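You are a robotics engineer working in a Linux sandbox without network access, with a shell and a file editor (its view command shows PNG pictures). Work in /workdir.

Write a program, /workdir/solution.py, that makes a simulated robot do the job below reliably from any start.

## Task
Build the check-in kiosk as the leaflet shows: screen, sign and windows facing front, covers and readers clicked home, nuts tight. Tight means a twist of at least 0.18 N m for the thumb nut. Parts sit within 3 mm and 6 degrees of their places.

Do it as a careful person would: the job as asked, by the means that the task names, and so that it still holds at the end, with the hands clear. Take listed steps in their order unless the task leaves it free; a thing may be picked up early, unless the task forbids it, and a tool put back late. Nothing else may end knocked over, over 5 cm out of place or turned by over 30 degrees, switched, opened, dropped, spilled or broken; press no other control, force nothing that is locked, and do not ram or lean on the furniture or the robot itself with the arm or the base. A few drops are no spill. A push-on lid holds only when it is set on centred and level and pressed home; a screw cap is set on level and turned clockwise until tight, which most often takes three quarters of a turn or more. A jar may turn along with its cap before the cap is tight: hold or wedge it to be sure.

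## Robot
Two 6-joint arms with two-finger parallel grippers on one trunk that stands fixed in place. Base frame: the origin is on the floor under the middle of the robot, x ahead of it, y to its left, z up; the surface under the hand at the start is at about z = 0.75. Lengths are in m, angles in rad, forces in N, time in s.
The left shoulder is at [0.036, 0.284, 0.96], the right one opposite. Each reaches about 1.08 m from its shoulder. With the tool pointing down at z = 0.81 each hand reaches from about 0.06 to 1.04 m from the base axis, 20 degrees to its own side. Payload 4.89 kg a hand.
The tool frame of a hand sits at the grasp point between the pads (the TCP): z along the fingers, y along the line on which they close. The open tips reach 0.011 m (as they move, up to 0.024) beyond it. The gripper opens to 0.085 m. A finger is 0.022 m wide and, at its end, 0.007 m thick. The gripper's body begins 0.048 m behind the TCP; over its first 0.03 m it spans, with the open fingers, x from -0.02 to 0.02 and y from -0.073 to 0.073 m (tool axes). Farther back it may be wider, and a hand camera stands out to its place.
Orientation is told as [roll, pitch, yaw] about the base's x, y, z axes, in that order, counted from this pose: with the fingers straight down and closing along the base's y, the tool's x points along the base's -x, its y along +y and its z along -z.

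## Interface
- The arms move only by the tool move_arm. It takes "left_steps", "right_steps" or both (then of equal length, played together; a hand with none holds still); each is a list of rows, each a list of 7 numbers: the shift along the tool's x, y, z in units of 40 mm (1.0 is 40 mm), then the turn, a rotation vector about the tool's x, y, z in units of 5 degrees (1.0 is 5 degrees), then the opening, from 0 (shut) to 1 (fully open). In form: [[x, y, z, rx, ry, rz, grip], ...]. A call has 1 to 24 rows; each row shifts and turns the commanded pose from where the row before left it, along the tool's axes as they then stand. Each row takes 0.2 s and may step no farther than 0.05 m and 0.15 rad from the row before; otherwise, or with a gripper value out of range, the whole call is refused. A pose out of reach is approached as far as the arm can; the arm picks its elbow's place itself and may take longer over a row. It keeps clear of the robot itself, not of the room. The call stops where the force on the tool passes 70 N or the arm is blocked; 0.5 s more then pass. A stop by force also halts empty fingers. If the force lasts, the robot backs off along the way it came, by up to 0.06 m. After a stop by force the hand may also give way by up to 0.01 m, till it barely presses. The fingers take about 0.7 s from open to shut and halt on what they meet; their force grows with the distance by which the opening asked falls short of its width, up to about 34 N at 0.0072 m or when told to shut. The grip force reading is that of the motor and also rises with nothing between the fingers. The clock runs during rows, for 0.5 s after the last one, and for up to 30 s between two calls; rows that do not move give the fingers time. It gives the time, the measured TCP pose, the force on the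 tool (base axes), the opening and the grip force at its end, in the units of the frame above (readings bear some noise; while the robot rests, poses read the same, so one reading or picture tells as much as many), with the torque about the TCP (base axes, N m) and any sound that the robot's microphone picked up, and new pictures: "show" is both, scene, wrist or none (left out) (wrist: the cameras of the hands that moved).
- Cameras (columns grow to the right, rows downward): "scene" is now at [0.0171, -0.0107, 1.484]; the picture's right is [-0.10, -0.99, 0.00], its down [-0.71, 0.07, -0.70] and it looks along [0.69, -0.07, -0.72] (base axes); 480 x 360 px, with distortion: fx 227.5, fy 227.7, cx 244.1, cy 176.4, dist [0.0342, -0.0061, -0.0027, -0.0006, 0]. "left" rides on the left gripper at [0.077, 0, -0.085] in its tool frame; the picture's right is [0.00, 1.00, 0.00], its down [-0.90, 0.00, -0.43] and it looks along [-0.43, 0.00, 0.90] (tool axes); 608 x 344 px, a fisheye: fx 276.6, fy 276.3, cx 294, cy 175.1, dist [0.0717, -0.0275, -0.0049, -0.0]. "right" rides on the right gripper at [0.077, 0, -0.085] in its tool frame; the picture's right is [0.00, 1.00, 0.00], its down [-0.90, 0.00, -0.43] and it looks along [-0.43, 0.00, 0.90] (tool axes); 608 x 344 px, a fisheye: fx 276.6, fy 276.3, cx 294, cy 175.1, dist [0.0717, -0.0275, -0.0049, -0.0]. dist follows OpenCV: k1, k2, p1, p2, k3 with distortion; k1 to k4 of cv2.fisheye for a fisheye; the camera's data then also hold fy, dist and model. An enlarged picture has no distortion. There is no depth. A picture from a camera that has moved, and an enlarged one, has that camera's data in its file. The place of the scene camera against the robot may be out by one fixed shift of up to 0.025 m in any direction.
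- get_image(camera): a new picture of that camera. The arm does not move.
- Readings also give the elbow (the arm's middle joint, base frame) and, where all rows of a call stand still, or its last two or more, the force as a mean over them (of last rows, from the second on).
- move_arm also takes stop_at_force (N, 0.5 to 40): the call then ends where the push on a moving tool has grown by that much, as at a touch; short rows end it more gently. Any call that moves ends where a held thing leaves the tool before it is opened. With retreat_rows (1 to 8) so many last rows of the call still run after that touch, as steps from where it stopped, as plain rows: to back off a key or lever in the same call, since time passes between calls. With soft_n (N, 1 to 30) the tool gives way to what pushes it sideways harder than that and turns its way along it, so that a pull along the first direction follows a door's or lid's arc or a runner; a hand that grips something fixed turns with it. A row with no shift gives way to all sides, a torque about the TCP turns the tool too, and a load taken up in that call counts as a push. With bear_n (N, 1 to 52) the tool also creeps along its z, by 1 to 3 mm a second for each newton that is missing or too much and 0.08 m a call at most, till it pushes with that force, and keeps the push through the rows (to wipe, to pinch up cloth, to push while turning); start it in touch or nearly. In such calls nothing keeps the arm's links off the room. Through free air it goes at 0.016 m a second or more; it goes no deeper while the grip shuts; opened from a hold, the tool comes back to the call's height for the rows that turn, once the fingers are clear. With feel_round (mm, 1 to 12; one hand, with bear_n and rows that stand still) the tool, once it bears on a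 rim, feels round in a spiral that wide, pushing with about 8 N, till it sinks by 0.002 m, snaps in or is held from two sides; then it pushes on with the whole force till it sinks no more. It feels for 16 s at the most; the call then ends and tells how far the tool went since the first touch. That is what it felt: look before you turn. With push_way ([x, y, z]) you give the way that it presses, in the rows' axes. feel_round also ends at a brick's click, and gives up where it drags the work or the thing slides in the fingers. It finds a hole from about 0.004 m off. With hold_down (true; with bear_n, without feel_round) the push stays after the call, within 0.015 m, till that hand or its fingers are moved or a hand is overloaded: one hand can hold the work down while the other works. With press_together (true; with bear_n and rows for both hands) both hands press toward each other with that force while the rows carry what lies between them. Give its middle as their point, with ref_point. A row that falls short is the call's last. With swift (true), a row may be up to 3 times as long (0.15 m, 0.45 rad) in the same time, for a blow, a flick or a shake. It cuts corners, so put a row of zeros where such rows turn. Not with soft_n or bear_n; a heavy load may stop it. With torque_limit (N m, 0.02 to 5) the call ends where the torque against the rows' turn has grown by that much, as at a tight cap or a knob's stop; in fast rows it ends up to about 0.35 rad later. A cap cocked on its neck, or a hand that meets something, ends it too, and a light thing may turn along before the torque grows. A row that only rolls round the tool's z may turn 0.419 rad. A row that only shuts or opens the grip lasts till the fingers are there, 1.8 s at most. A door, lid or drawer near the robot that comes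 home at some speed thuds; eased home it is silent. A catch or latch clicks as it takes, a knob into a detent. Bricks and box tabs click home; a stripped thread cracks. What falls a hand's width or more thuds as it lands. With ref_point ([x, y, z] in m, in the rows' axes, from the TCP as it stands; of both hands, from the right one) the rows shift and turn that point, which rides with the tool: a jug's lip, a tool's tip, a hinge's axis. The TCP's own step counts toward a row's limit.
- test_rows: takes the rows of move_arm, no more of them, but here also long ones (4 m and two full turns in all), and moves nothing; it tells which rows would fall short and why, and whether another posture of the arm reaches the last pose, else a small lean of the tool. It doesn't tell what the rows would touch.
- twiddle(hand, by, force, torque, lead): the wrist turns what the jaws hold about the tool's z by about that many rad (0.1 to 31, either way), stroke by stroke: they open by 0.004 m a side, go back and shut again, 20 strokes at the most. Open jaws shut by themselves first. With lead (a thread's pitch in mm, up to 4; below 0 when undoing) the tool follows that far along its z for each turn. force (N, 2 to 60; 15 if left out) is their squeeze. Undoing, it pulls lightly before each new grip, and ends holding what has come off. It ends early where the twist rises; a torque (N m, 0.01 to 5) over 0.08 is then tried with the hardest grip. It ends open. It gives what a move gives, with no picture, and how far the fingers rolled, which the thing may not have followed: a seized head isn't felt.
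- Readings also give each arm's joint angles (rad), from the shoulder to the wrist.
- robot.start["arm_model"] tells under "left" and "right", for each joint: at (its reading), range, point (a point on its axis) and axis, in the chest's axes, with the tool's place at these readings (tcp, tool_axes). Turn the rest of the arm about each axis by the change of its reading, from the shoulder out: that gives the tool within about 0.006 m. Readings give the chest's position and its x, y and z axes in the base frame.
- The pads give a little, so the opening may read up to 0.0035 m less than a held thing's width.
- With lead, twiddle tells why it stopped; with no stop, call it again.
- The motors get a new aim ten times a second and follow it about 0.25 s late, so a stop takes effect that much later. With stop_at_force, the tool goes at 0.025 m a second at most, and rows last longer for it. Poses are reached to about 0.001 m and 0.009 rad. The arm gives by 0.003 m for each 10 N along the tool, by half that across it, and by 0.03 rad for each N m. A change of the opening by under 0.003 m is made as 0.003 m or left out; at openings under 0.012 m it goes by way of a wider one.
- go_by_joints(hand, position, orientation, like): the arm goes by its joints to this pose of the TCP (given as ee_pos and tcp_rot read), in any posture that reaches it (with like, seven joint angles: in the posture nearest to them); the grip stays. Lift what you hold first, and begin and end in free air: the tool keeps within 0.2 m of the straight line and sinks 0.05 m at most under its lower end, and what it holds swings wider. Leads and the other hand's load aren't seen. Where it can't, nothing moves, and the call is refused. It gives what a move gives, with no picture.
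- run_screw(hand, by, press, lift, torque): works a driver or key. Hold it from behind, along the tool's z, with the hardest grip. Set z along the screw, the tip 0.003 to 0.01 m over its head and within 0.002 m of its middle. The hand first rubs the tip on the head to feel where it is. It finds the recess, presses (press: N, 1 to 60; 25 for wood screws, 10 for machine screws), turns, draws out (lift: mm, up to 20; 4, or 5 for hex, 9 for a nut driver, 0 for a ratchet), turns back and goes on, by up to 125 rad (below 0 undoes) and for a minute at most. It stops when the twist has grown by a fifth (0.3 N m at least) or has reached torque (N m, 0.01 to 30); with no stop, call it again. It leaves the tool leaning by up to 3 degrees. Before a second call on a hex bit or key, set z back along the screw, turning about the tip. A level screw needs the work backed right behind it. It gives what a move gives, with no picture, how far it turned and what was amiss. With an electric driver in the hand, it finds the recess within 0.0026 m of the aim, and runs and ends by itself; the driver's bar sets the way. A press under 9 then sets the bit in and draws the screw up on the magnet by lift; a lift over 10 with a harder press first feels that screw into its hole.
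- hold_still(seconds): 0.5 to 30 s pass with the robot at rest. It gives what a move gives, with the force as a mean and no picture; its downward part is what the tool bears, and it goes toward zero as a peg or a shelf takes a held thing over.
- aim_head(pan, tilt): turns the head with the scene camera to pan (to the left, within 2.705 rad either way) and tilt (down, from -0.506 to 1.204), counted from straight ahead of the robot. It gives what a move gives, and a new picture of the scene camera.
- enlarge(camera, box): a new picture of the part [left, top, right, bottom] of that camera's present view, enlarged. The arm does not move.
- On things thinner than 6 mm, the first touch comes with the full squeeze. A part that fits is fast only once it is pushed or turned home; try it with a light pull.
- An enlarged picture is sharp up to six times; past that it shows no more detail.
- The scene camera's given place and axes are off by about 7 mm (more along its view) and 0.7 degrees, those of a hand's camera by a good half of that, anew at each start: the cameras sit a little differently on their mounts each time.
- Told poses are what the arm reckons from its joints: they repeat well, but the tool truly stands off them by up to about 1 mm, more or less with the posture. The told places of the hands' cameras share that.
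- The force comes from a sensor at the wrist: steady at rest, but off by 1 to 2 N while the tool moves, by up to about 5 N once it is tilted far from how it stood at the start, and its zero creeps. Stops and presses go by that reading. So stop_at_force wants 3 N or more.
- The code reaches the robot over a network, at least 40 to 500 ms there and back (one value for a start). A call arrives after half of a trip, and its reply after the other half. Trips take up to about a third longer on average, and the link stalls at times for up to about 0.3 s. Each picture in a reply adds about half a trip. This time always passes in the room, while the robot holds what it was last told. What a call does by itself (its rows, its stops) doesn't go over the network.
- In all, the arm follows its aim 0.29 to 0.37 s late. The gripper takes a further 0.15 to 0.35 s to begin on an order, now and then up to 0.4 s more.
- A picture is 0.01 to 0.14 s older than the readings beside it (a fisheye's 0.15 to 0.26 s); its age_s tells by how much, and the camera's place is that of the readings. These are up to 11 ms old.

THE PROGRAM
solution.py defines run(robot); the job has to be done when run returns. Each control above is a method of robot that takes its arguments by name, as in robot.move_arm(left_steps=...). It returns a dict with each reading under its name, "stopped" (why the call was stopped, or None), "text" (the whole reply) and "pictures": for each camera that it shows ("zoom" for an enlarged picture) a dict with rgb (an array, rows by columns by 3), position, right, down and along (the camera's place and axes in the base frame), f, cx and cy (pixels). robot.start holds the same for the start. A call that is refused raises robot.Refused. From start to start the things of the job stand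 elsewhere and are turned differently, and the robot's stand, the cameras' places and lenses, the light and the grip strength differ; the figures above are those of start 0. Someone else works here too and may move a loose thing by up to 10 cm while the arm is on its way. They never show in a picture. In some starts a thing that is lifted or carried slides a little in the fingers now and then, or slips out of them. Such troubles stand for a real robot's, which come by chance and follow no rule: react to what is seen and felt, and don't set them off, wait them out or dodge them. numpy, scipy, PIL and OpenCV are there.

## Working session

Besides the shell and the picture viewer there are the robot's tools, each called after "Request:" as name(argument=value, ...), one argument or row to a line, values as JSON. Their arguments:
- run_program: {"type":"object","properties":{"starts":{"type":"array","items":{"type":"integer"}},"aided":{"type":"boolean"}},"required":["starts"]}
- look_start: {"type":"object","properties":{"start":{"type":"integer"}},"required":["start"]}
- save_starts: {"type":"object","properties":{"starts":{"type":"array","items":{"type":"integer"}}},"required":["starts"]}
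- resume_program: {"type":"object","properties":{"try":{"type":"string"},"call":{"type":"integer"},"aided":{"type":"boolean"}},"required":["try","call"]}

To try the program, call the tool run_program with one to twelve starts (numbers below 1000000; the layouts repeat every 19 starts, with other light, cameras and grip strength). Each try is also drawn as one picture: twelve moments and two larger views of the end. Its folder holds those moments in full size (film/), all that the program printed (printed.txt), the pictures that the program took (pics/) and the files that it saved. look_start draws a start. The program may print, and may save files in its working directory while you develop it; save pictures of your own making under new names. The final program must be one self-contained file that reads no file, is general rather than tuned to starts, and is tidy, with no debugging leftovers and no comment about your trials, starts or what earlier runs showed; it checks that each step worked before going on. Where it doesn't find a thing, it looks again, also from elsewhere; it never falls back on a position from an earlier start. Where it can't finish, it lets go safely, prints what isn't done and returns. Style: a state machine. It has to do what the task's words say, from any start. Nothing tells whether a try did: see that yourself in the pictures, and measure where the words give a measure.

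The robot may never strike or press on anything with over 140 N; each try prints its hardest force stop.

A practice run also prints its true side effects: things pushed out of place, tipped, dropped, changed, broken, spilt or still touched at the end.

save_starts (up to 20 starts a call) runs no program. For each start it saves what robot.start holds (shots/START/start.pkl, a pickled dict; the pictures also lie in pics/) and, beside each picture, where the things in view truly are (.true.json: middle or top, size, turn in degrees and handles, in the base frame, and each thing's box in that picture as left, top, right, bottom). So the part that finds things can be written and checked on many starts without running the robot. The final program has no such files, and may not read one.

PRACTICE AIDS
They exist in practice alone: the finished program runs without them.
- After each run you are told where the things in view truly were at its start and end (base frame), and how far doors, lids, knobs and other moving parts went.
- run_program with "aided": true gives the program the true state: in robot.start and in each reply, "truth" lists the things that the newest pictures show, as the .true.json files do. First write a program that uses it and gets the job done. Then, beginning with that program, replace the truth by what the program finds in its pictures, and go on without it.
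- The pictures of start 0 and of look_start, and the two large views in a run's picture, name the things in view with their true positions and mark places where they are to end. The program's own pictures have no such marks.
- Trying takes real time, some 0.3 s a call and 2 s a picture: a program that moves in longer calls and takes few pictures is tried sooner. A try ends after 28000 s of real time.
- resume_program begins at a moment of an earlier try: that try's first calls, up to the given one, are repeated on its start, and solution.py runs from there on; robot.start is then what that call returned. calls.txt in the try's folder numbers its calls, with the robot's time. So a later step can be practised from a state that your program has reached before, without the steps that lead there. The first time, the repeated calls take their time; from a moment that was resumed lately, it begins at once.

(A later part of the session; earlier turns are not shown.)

```bash
cd /workdir; ls runs | tail -12; for s in 5 8; do tail -3 runs/021_start$s/printed.txt; tail -2 runs/021_start$s/log.txt; tail -2 runs/021_start$s/calls.txt | cut -c1-200; done; free -m; cat /sys/fs/cgroup/memory.max /sys/fs/cgroup/memory.peak /sys/fs/cgroup/memory.events 2>/dev/null; df -h /workdir | tail -1; du -sh runs; nproc; dmesg 2>/dev/null | tail -3
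```

```text
019_start7
020_start2
021_start11
021_start12
021_start15
021_start16
021_start18
021_start4
021_start5
021_start6
021_start8
021_start9
0 SURVEY 
101 160.0 s enlarge
102 162.1 s move_arm
0 SURVEY 
101 138.4 s enlarge
102 140.3 s move_arm
               total        used        free      shared  buff/cache   available
Mem:            3984         374        2794          13        1044        3610
Swap:              0           0           0
/dev/vda        252G  8.7G   73G  11% /
7.3G	runs
2
```

```bash
cd /workdir && ls && wc -l src/*.py && free -m && nproc
```

```text
__pycache__
build.sh
dev
dev.sh
mont.py
pics
runs
shots
show.py
solution.py
src
start0
v
  244 src/a_geom.py
  219 src/b_models.py
  418 src/c_vision.py
  171 src/d_arm.py
   92 src/e_bench.py
  241 src/f_plan.py
  457 src/g_task.py
 1842 total
               total        used        free      shared  buff/cache   available
Mem:            3984         368        2921          13         923        3615
Swap:              0           0           0
2
```

```bash
cd /workdir && cat src/a_geom.py src/b_models.py
```

```text
"""Builds the check-in kiosk from its leaflet.

The parts are found and followed by fitting their edge models to enlarged hand-camera
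pictures. A planner picks a grasp that is free at both ends of each move, and lays a part
down in between where it has to be turned over. A state machine takes each part through
look, grasp, carry, fit and check.
"""
import collections
import enum
import functools
import itertools

import cv2
import numpy as np
from scipy.spatial.transform import Rotation

# ---------------------------------------------------------------- geometry

X, Y, Z = np.eye(3)
MM = 1e-3
TABLE = 0.75
BOARD = 0.009
FINGERS_DOWN = np.diag([-1.0, 1.0, -1.0])
inv = np.linalg.inv
norm = np.linalg.norm


def rot(vector):
    return Rotation.from_rotvec(vector).as_matrix()


def rotvec(matrix):
    return Rotation.from_matrix(matrix).as_rotvec()


def unit(v):
    v = np.asarray(v, float)
    return v / np.maximum(norm(v, axis=-1, keepdims=True), 1e-12)


def pose(place=(0, 0, 0), axes=np.eye(3)):
    T = np.eye(4)
    T[:3, :3], T[:3, 3] = axes, place
    return T


def turned(axis, degrees):
    return pose(axes=rot(axis * np.radians(degrees)))


def shifted(T, by):
    return pose(T[:3, 3] + by, T[:3, :3])


def apply(T, points):
    return np.asarray(points, float) @ T[:3, :3].T + T[:3, 3]


def heading(T):
    return np.arctan2(T[1, 0], T[0, 0])


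def angle(a, b):
    return np.arctan2(norm(np.cross(a, b)), a @ b)


def swing(a, b):
    """Rotation vector of the shortest turn from direction a to direction b."""
    return unit(np.cross(a, b)) * angle(a, b)


def gap(A, B):
    """Distance and angle between two poses."""
    return norm(A[:3, 3] - B[:3, 3]), norm(rotvec(A[:3, :3].T @ B[:3, :3]))


class Boxes:
    """A set of oriented boxes."""

    def __init__(self, mid=(), half=(), axes=None):
        self.mid = np.reshape(mid, (-1, 3)).astype(float)
        self.half = np.reshape(half, (-1, 3)).astype(float)
        self.axes = np.tile(np.eye(3), (len(self.mid), 1, 1)) if axes is None else axes

    def __len__(self):
        return len(self.mid)

    def __getitem__(self, which):
        return Boxes(self.mid[which], self.half[which], self.axes[which].reshape(-1, 3, 3))

    def __add__(self, other):
        return Boxes(np.r_[self.mid, other.mid], np.r_[self.half, other.half],
                     np.r_[self.axes, other.axes])

    def at(self, T):
        return Boxes(apply(T, self.mid), self.half, T[:3, :3] @ self.axes)

    def corners(self):
        signs = np.array(list(itertools.product((-1, 1), repeat=3)))
        reach = np.einsum("bij,bcj->bci", self.axes, self.half[:, None] * signs)
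        return (self.mid[:, None] + reach).reshape(-1, 3)

    def depth(self, points):
        """How far each point lies inside each box (below zero: outside)."""
        local = np.einsum("bji,pbj->pbi", self.axes, points[:, None] - self.mid)
        return (self.half - np.abs(local)).min(2)

    def hide(self, points, eye):
        """For each point and box, whether the box lies between the point and the eye."""
        start = np.einsum("bji,bj->bi", self.axes, eye - self.mid)
        ray = ((points - eye) @ self.axes).transpose(1, 0, 2)
        ray[np.abs(ray) < 1e-9] = 1e-9
        half = self.half - 0.4 * MM
        a, b = (-half - start) / ray, (half - start) / ray
        enter, leave = np.minimum(a, b).max(2), np.maximum(a, b).min(2)
        return (enter < leave) & (enter < 1) & (leave > 0)

    def clearance(self, other, far=0.03):
        """Smallest gap to the other boxes by separating axes (below zero: they overlap)."""
        apart = other.mid[None] - self.mid[:, None]
        span, other_span = (np.einsum("bij,bj->bi", np.abs(s.axes), s.half) for s in (self, other))
        i, j = np.nonzero((np.abs(apart) - span[:, None] - other_span).max(2) < far)
        if not len(i):
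            return far
        A, B = self.axes[i].transpose(0, 2, 1), other.axes[j].transpose(0, 2, 1)
        ways = np.concatenate([A, B, np.cross(A[:, :, None], B[:, None]).reshape(-1, 9, 3)], 1)
        length = norm(ways, axis=2)
        gaps = (np.abs(ways @ apart[i, j][..., None])
                - np.abs(ways @ self.axes[i]) @ self.half[i][..., None]
                - np.abs(ways @ other.axes[j]) @ other.half[j][..., None])[..., 0]
        gaps = np.where(length > 0.01, gaps / np.maximum(length, 0.01), -1.0)
        return min(far, gaps.max(1).min())


class Shape:
    """A thing's solids and the edges that a camera sees of it, written in millimetres.

    Each edge sample holds the centre of its rounding, its direction, the normals of the two
    faces that meet there, the rounding's radius and the solid that it belongs to.
    """

    def __init__(self, spacing=4.0):
        self.spacing = spacing
        self.solids = Boxes()
        self.samples = np.zeros((0, 14))

    def _add(self, centre, along, first, second, radius):
        centre = np.atleast_2d(centre)
        columns = [np.broadcast_to(v, centre.shape) for v in (centre * MM, along, first, second)]
        extra = np.tile([radius * MM, len(self.solids) - 1], (len(centre), 1))
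        self.samples = np.r_[self.samples, np.hstack(columns + [extra])]

    def _spread(self, length):
        count = max(2, round(length / self.spacing))
        return ((np.arange(count) + 0.5) / count - 0.5)[:, None] * (length - min(2, length / 3))

    def _solid(self, wide, deep, z, at):
        half = np.array([wide, deep, z[1] - z[0]]) / 2
        mid = np.array([*at, (z[0] + z[1]) / 2])
        self.solids += Boxes(mid * MM, half * MM)
        return mid, half

    def block(self, wide, deep, z, at=(0, 0), bevel=0.6):
        mid, half = self._solid(wide, deep, z, at)
        for k, a, b in itertools.product(range(3), (-1, 1), (-1, 1)):
            first, second = a * np.eye(3)[k - 1], b * np.eye(3)[k - 2]
            centre = mid + (first + second) * (half - bevel)
            along = np.eye(3)[k]
            self._add(centre + self._spread(2 * half[k]) * along, along, first, second, bevel)
        return self

    def rod(self, across, z, at=(0, 0), bevel=0.0):
        mid, half = self._solid(across, across, z, at)
        for way in (Z, -Z):
            self._add(mid + self._spread(2 * half[2]) * Z, way, 0 * Z, 0 * Z, across / 2)
            out = self._spokes(across)
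            centre = mid + way * (half[2] - bevel) + out * (across / 2 - bevel)
            self._add(centre, np.cross(Z, out), way, out, bevel)
        return self

    def _spokes(self, across):
        count = max(12, round(np.pi * across / self.spacing))
        turn = np.arange(count) * 2 * np.pi / count
        return np.c_[np.cos(turn), np.sin(turn), 0 * turn]

    def square(self, wide, deep, at, facing=Z):
        """A window, or the rim of a hole, on the last solid."""
        across = np.cross(facing, X)
        for way, other, length, width in ((X, across, wide, deep), (across, X, deep, wide)):
            for side in (-0.5, 0.5):
                centre = at + side * width * other + self._spread(length) * way
                self._add(centre, way, facing, facing, 0)
        return self

    def circle(self, across, at, facing=Z):
        out = self._spokes(across)
        self._add(at + out * across / 2, np.cross(Z, out), facing, facing, 0)
        return self

    def join(self, other, T):
        """Takes in another shape at that pose."""
        samples = other.samples[::max(round(self.spacing / other.spacing), 1)].copy()
        samples[:, :12] = (samples[:, :12].reshape(-1, 3) @ T[:3, :3].T).reshape(-1, 12)
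        samples[:, :3] += T[:3, 3]
        samples[:, 13] += len(self.solids)
        self.samples = np.r_[self.samples, samples]
        self.solids += other.solids.at(T)
        return self

    def done(self):
        """Drops the edges that are buried in, or flush with, another solid."""
        centre, _, first, second, radius, owner = self._columns()
        others = np.arange(len(self.solids)) != owner[:, None]
        corner = centre + (first + second) * radius[:, None]
        covered = [((self.solids.depth(corner + (a * first + b * second) * 0.1 * MM) > 0)
                    & others).any(1) for a, b in ((1, 1), (1, -1), (-1, 1))]
        free = (covered[0] == (covered[1] | covered[2])) & ~(covered[1] & covered[2])
        self.samples = self.samples[free]
        corners = self.solids.corners()
        self.low, self.high = corners.min(0), corners.max(0)
        self.mid, self.size = (self.low + self.high) / 2, self.high - self.low
        return self

    def _columns(self):
        s = self.samples
        return s[:, 0:3], s[:, 3:6], s[:, 6:9], s[:, 9:12], s[:, 12], s[:, 13].astype(int)

    def outline(self, eye):
        """Points and directions of the edges seen from the eye, all in the thing's own frame."""
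        centre, along, first, second, radius, owner = self._columns()
        view = unit(eye - centre)
        a, b = (first * view).sum(1), (second * view).sum(1)
        bulge = first + second
        side = unit(np.cross(along, view))
        side[(side * bulge).sum(1) < 0] *= -1
        points = centre + radius[:, None] * np.where(((a > 0) & (b > 0))[:, None], unit(bulge), side)
        seen = ((np.maximum(a, b) > 0.2) | ~bulge.any(1)) & (np.abs((along * view).sum(1)) < 0.96)
        index = np.flatnonzero(seen)
        if len(self.solids) > 1:
            probe = points[index] + bulge[index] * radius[index, None] * 0.4
            hidden = self.solids.hide(probe, eye)
            hidden[np.arange(len(index)), owner[index]] = False
            index = index[~hidden.any(1)]
        return points[index], along[index], index


# ---------------------------------------------------------------- the things of the job

BOX_TURNS = sorted(np.round(Rotation.create_group("O").as_matrix()), key=lambda R: -np.trace(R) - 9 * R[2, 2])
HALF_TURN = [rot(Z * k * np.pi) for k in range(2)]
QUARTER_TURNS = [rot(Z * k * np.pi / 2) for k in range(4)]
ROUND = [rot(Z * k * np.pi / 6) for k in range(12)]


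def either_way_up(turns):
    return turns + [turn @ rot(X * np.pi) for turn in turns]


class Kind:
    """One sort of thing (lengths in mm).

    colour: its top's tint against the base plate, and how far that may be off.
    same: the turns that change nothing about it.
    face: the print, window or hole (middle, normal, width, height) that tells which way it faces.
    grips: where the pads may close on it, as (height, axis, width).
    """

    def __init__(self, name, shape, colour, same=(np.eye(3),), face=None, grips=()):
        self.name, self.shape, self.face, self.grips = name, shape.done(), face, grips
        self.colour = np.array(colour)
        self.round = len(same) >= len(ROUND)
        self.same = np.array([pose(shape.mid - R @ shape.mid, R) for R in same])
        self.body = shape.solids[[shape.solids.half.prod(1).argmax()]]
        core = shape.solids[(2 * shape.solids.half[:, 0] > 0.7 * shape.size[0])].corners()
        mid, size = (core.min(0) + core.max(0)) / 2, np.ptp(core, axis=0)
        self.alike = []
        for R in BOX_TURNS:
            known = any(np.allclose(A[:3, :3] @ S, R) for A in self.alike for S in same)
            if np.allclose(np.abs(R) @ size, size, atol=2.5 * MM) and not known:
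                self.alike.append(pose(mid - R @ mid, R))

    def likeness(self, tints):
        return np.exp(-(((tints - self.colour[0]) / self.colour[1]) ** 2).sum(-1) / 8).astype(np.float32)

    def resting(self, R, height=TABLE):
        """Its pose at this orientation, with its middle over the origin and its foot at that height."""
        middle = R @ self.shape.mid
        foot = (self.shape.solids.corners() @ R[2]).min()
        return pose((-middle[0], -middle[1], height - foot), R)

    def rests(self):
        """The orientations in which it stands or lies on a level top, upright first."""
        found = []
        for R in BOX_TURNS:
            on_end = abs(R[2, 0]) > 0.5 and self.shape.size[0] > 0.1 - MM
            known = any(np.allclose(R[2] @ S[:3, :3], A[2]) for A in found for S in self.same)
            if not on_end and not known:
                found.append(R)
        return found

    def steady(self, R):
        """Whether it stays put when it is set down this way."""
        corners = apply(self.resting(R, 0), self.shape.solids.corners())
        foot = corners[corners[:, 2] < 0.5 * MM]
        rolls = self.round and abs(R[2, 2]) < 0.5
        return not rolls and np.ptp(foot[:, :2], axis=0).min() > 0.15 * corners[:, 2].max()

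    def stances(self, any_side):
        """The poses to look for at first: on the table, on a board, or propped on a board's edge."""
        small = self.shape.size.max() < 0.07
        leans = [rot(rot(Z * k * np.pi / 3) @ X * 0.3) for k in range(6 * small)]
        poses = []
        for R in self.rests()[:None if any_side else 1]:
            poses += [self.resting(R, TABLE + height) for height in (0, BOARD / 2, BOARD, 0.014)]
            poses += [self.resting(lean @ R) for lean in leans]
        return poses

    def falls(self):
        """The poses to look for after a fall, a list for each side: on top of things or leaning on them."""
        groups = {}
        for R in self.rests():
            size = np.abs(R) @ self.shape.size
            poses = [self.resting(R, TABLE + height) for height in np.arange(0, 0.055, 0.0045)]
            for axis, length in ((Y, max(size[0], size[2])), (X, max(size[1], size[2]))):
                step = min(0.012 / length, 0.27)
                for lean in np.arange(step, min(0.09 / length, 0.8), step):
                    poses += [self.resting(rot(axis * lean * way) @ R, TABLE + height)
                              for way in (1, -1) for height in (0.002, 0.012)]
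            groups.setdefault(np.abs(R[2]).argmax() if len(self.shape.solids) == 1 else tuple(R[2]), poses)
        return list(groups.values())


def base_shape():
    shape = Shape(5).block(260, 200, (0, 14), bevel=1.5).block(199.6, 37.8, (14, 26), (0, 68.2), 0.8)
    for x, wide in ((-70, 51.1), (0, 63.1), (70, 51.1)):
        shape.square(wide, 29.1, (x, 68.2, 25))
    for x in (-92, 92):
        shape.block(32.2, 30.3, (14, 42), (x, 0), 0.8).square(24.3, 22.3, (x, 0, 41))
    shape.block(43.7, 43.7, (14, 18.7), (-94, -66)).rod(10, (18.7, 45), (-94, -66), 0.8)
    shape.block(28.4, 21.4, (14, 25), (-22, -66), 1).square(12.4, 5.3, (-22, -66, 24))
    shape.block(23.4, 23.4, (14, 25), (42, -66), 1).square(9.3, 9.3, (42, -66, 24))
    return shape.block(30.8, 30.8, (14, 24), (100, -66), 0.8).square(22.8, 22.8, (100, -66, 23))


def post_shape():
    shape = Shape(3).block(24, 22, (0, 28)).block(10.2, 10.8, (28, 150), bevel=0.1)
    for y in (-8.1, 8.1):
        shape.block(23.6, 5.4, (28, 150), (0, y), 0.2)
    return shape.rod(6, (150, 172), bevel=0.8)


def rail_shape():
    shape = Shape(3).block(216, 24, (0, 12), bevel=0.1).circle(7.9, (-92, 0, 12)).circle(7.9, (92, 0, 12))
    return shape.block(108, 14.4, (12, 21), bevel=1).square(100.5, 6.4, (0, 0, 20))


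def ring_shape(across, hole, high):
    return Shape(2).rod(across, (0, high)).circle(hole, (0, 0, high)).circle(hole, (0, 0, 0), -Z)


def reader_shape(peg, body, window):
    shape = Shape(2).block(*peg[:2], (0, peg[2]), bevel=0.1)
    shape.block(*body[:2], (peg[2], peg[2] + body[2]), bevel=2)
    return shape.square(*window[:2], (0, -body[1] / 2, window[2]), -Y)


def printer_cover_shape():
    return Shape(2).block(51, 51, (0, 40)).square(34, 6, (0, -25.5, 17.8), -Y).square(45, 45, (0, 0, 1), -Z)


def board_shape(*racks):
    shape = Shape(8).block(238, 298, (0, 9), bevel=1)
    for at, wide, deep, high in racks:
        shape.block(wide, deep, (9, 9 + high), at, 1.5)
    return shape


def leaflet_shape():
    shape = Shape(10).block(420, 4, (0, 302))
    for z in (51, 139):
        shape.square(402, 88, (0, -2, z), -Y)
    return shape


GREY = ((0.03, -0.03, 0.3), (0.07, 0.1, 9.0))
WHITE = ((0.03, -0.05, 0.42), (0.06, 0.08, 0.3))
BLACK = ((0.03, -0.02, -0.42), (0.07, 0.08, 0.3))
WOOD = ((0.17, -0.27, 0.03), (0.1, 0.15, 0.4))
TEAL = ((-0.52, -0.03, -0.1), (0.2, 0.1, 0.4))
GREEN = ((-0.53, -0.44, -0.22), (0.2, 0.15, 0.4))
RED = ((0.7, -0.07, -0.18), (0.25, 0.12, 0.4))
ORANGE = ((0.55, -0.48, 0.03), (0.18, 0.2, 0.4))
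BLUE = ((-0.23, 0.46, -0.15), (0.15, 0.2, 0.4))

BASE = Kind("base", base_shape(), ((0, 0, 0), (0.2, 0.25, 1)))
LEAFLET = Kind("leaflet", leaflet_shape(), GREY)
PACK = Kind("power pack", Shape(2).block(62, 28, (0, 30)), GREEN, either_way_up(HALF_TURN),
            grips=((15, Y, 28), (15, Z, 30), (15, X, 62)))
BLOCK = Kind("ballast block", Shape(2).block(50, 28, (0, 30)), GREY, either_way_up(HALF_TURN),
             grips=((15, Y, 28), (15, Z, 30), (15, X, 50)))
COVER = Kind("ballast cover", Shape(3).block(207, 45, (0, 36)).square(201, 39, (0, 0, 1), -Z), WHITE, HALF_TURN,
             grips=((18, Y, 45), (18, Z, 36)))
POST = Kind("post", post_shape(), GREY, HALF_TURN, grips=((124, Y, 21.6), (75, Y, 21.6), (75, X, 23.6)))
SILL = Kind("sill", Shape(3).block(146, 20, (0, 16), bevel=1).block(172, 9, (0, 16), bevel=1), BLACK,
            either_way_up(HALF_TURN), grips=((8, Y, 20), (8, Z, 16)))
TABLET = Kind("tablet", Shape(3).block(172, 9, (0, 105), bevel=1), BLACK,
              face=((0, -4.5, 38.5), -Y, 82, 25), grips=((82, Y, 9),))
RAIL = Kind("rail", rail_shape(), WHITE, HALF_TURN, grips=((6, Y, 24),))
SIGN = Kind("sign", Shape(3).block(100, 6, (0, 46)), TEAL,
            face=((0, -3, 35.5), -Y, 74, 11), grips=((31, Y, 6),))
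NUT = Kind("thumb nut", Shape(2).rod(14, (0, 4)).rod(27.5, (4, 15)).circle(6.5, (0, 0, 15)), BLACK, ROUND,
           grips=((9.5, Y, 27.4), (7.5, Z, 15)))
HOLDER = Kind("stylus holder", Shape(2).block(22, 22, (0, 40)).square(11, 11, (0, 0, 38)), WHITE,
              QUARTER_TURNS, face=((0, 0, 38.5), Z, 11, 11), grips=((24, Y, 22),))
ROLL = Kind("label roll", ring_shape(37.6, 12, 28), WHITE, either_way_up(ROUND),
            grips=((14, Y, 37.4), (14, Z, 28)))
STYLUS = Kind("stylus", Shape(3).rod(9, (0, 95), bevel=1), RED, either_way_up(ROUND), grips=((72, Y, 9),))
ORANGE_READER = Kind("orange reader", reader_shape((8.6, 8.6, 10.5), (30, 28, 42), (20, 18, 32.6)), ORANGE,
                     face=((0, -14, 32.6), -Y, 20, 18), grips=((31.5, X, 30), (31.5, Y, 28)))
BLUE_READER = Kind("blue reader", reader_shape((12, 5, 10.5), (44, 24, 36), (34, 17, 31.2)), BLUE,
                   face=((0, -12, 31.2), -Y, 34, 17), grips=((28, X, 44), (28, Y, 24)))
PRINTER_COVER = Kind("printer cover", printer_cover_shape(), TEAL,
                     face=((0, -25.5, 17.8), -Y, 34, 6), grips=((22, X, 51), (22, Y, 51)))

# Each parts board, a part that comes in one of its racks, and where that rack is.
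BOARDS = (
    (Kind("frame board", board_shape(((0, 60), 114, 18, 12), ((0, 125), 188, 22, 16),
                                     ((-96, 60), 38, 36, 20), ((96, 60), 38, 36, 20)), WOOD), SIGN, (0, 60)),
    (Kind("small parts board", board_shape(((-82, 35), 31, 23, 13), ((-74, 113), 22, 22, 30),
                                           ((76, 112), 27, 27, 13)), WOOD), BLUE_READER, (-82, 35)),
)
LOOSE_KINDS = (POST, TABLET, SIGN, COVER, RAIL, SILL, PRINTER_COVER, BLUE_READER, STYLUS, PACK,
               ORANGE_READER, ROLL, NUT, HOLDER, BLOCK)


class Place:
    """Where a part belongs on the base (mm), how deep it goes in, and how hard it is pushed home (N)."""

    def __init__(self, kind, at, depth, push, clicks=False):
        self.kind, self.pose, self.depth = kind, pose(np.multiply(at, MM)), depth * MM
        self.push, self.clicks = push, clicks


LEAFLET_STEPS = (
    Place(PACK, (0, 68.2, 14), 12, 8),
    Place(BLOCK, (-70, 68.2, 14), 12, 8),
    Place(BLOCK, (70, 68.2, 14), 12, 8),
    Place(COVER, (0, 68.2, 14), 30, 34, clicks=True),
    Place(POST, (-92, 0, 14), 28, 20),
    Place(POST, (92, 0, 14), 28, 20),
    Place(SILL, (0, 0, 42), 122, 8),
    Place(TABLET, (0, 0, 58), 106, 8),
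    Place(RAIL, (0, 0, 164), 22, 10),
    Place(NUT, (-92, 0, 176), 10, 4),
    Place(NUT, (92, 0, 176), 10, 4),
    Place(SIGN, (0, 0, 176), 9, 10),
    Place(HOLDER, (100, -66, 14), 10, 10),
    Place(ROLL, (-94, -66, 18.7), 26, 5),
    Place(ORANGE_READER, (42, -66, 14.5), 10.5, 34, clicks=True),
    Place(BLUE_READER, (-22, -66, 14.5), 10.5, 34, clicks=True),
    Place(PRINTER_COVER, (-94, -66, 14), 33, 34, clicks=True),
    Place(STYLUS, (100, -66, 17), 37, 4),
)
```

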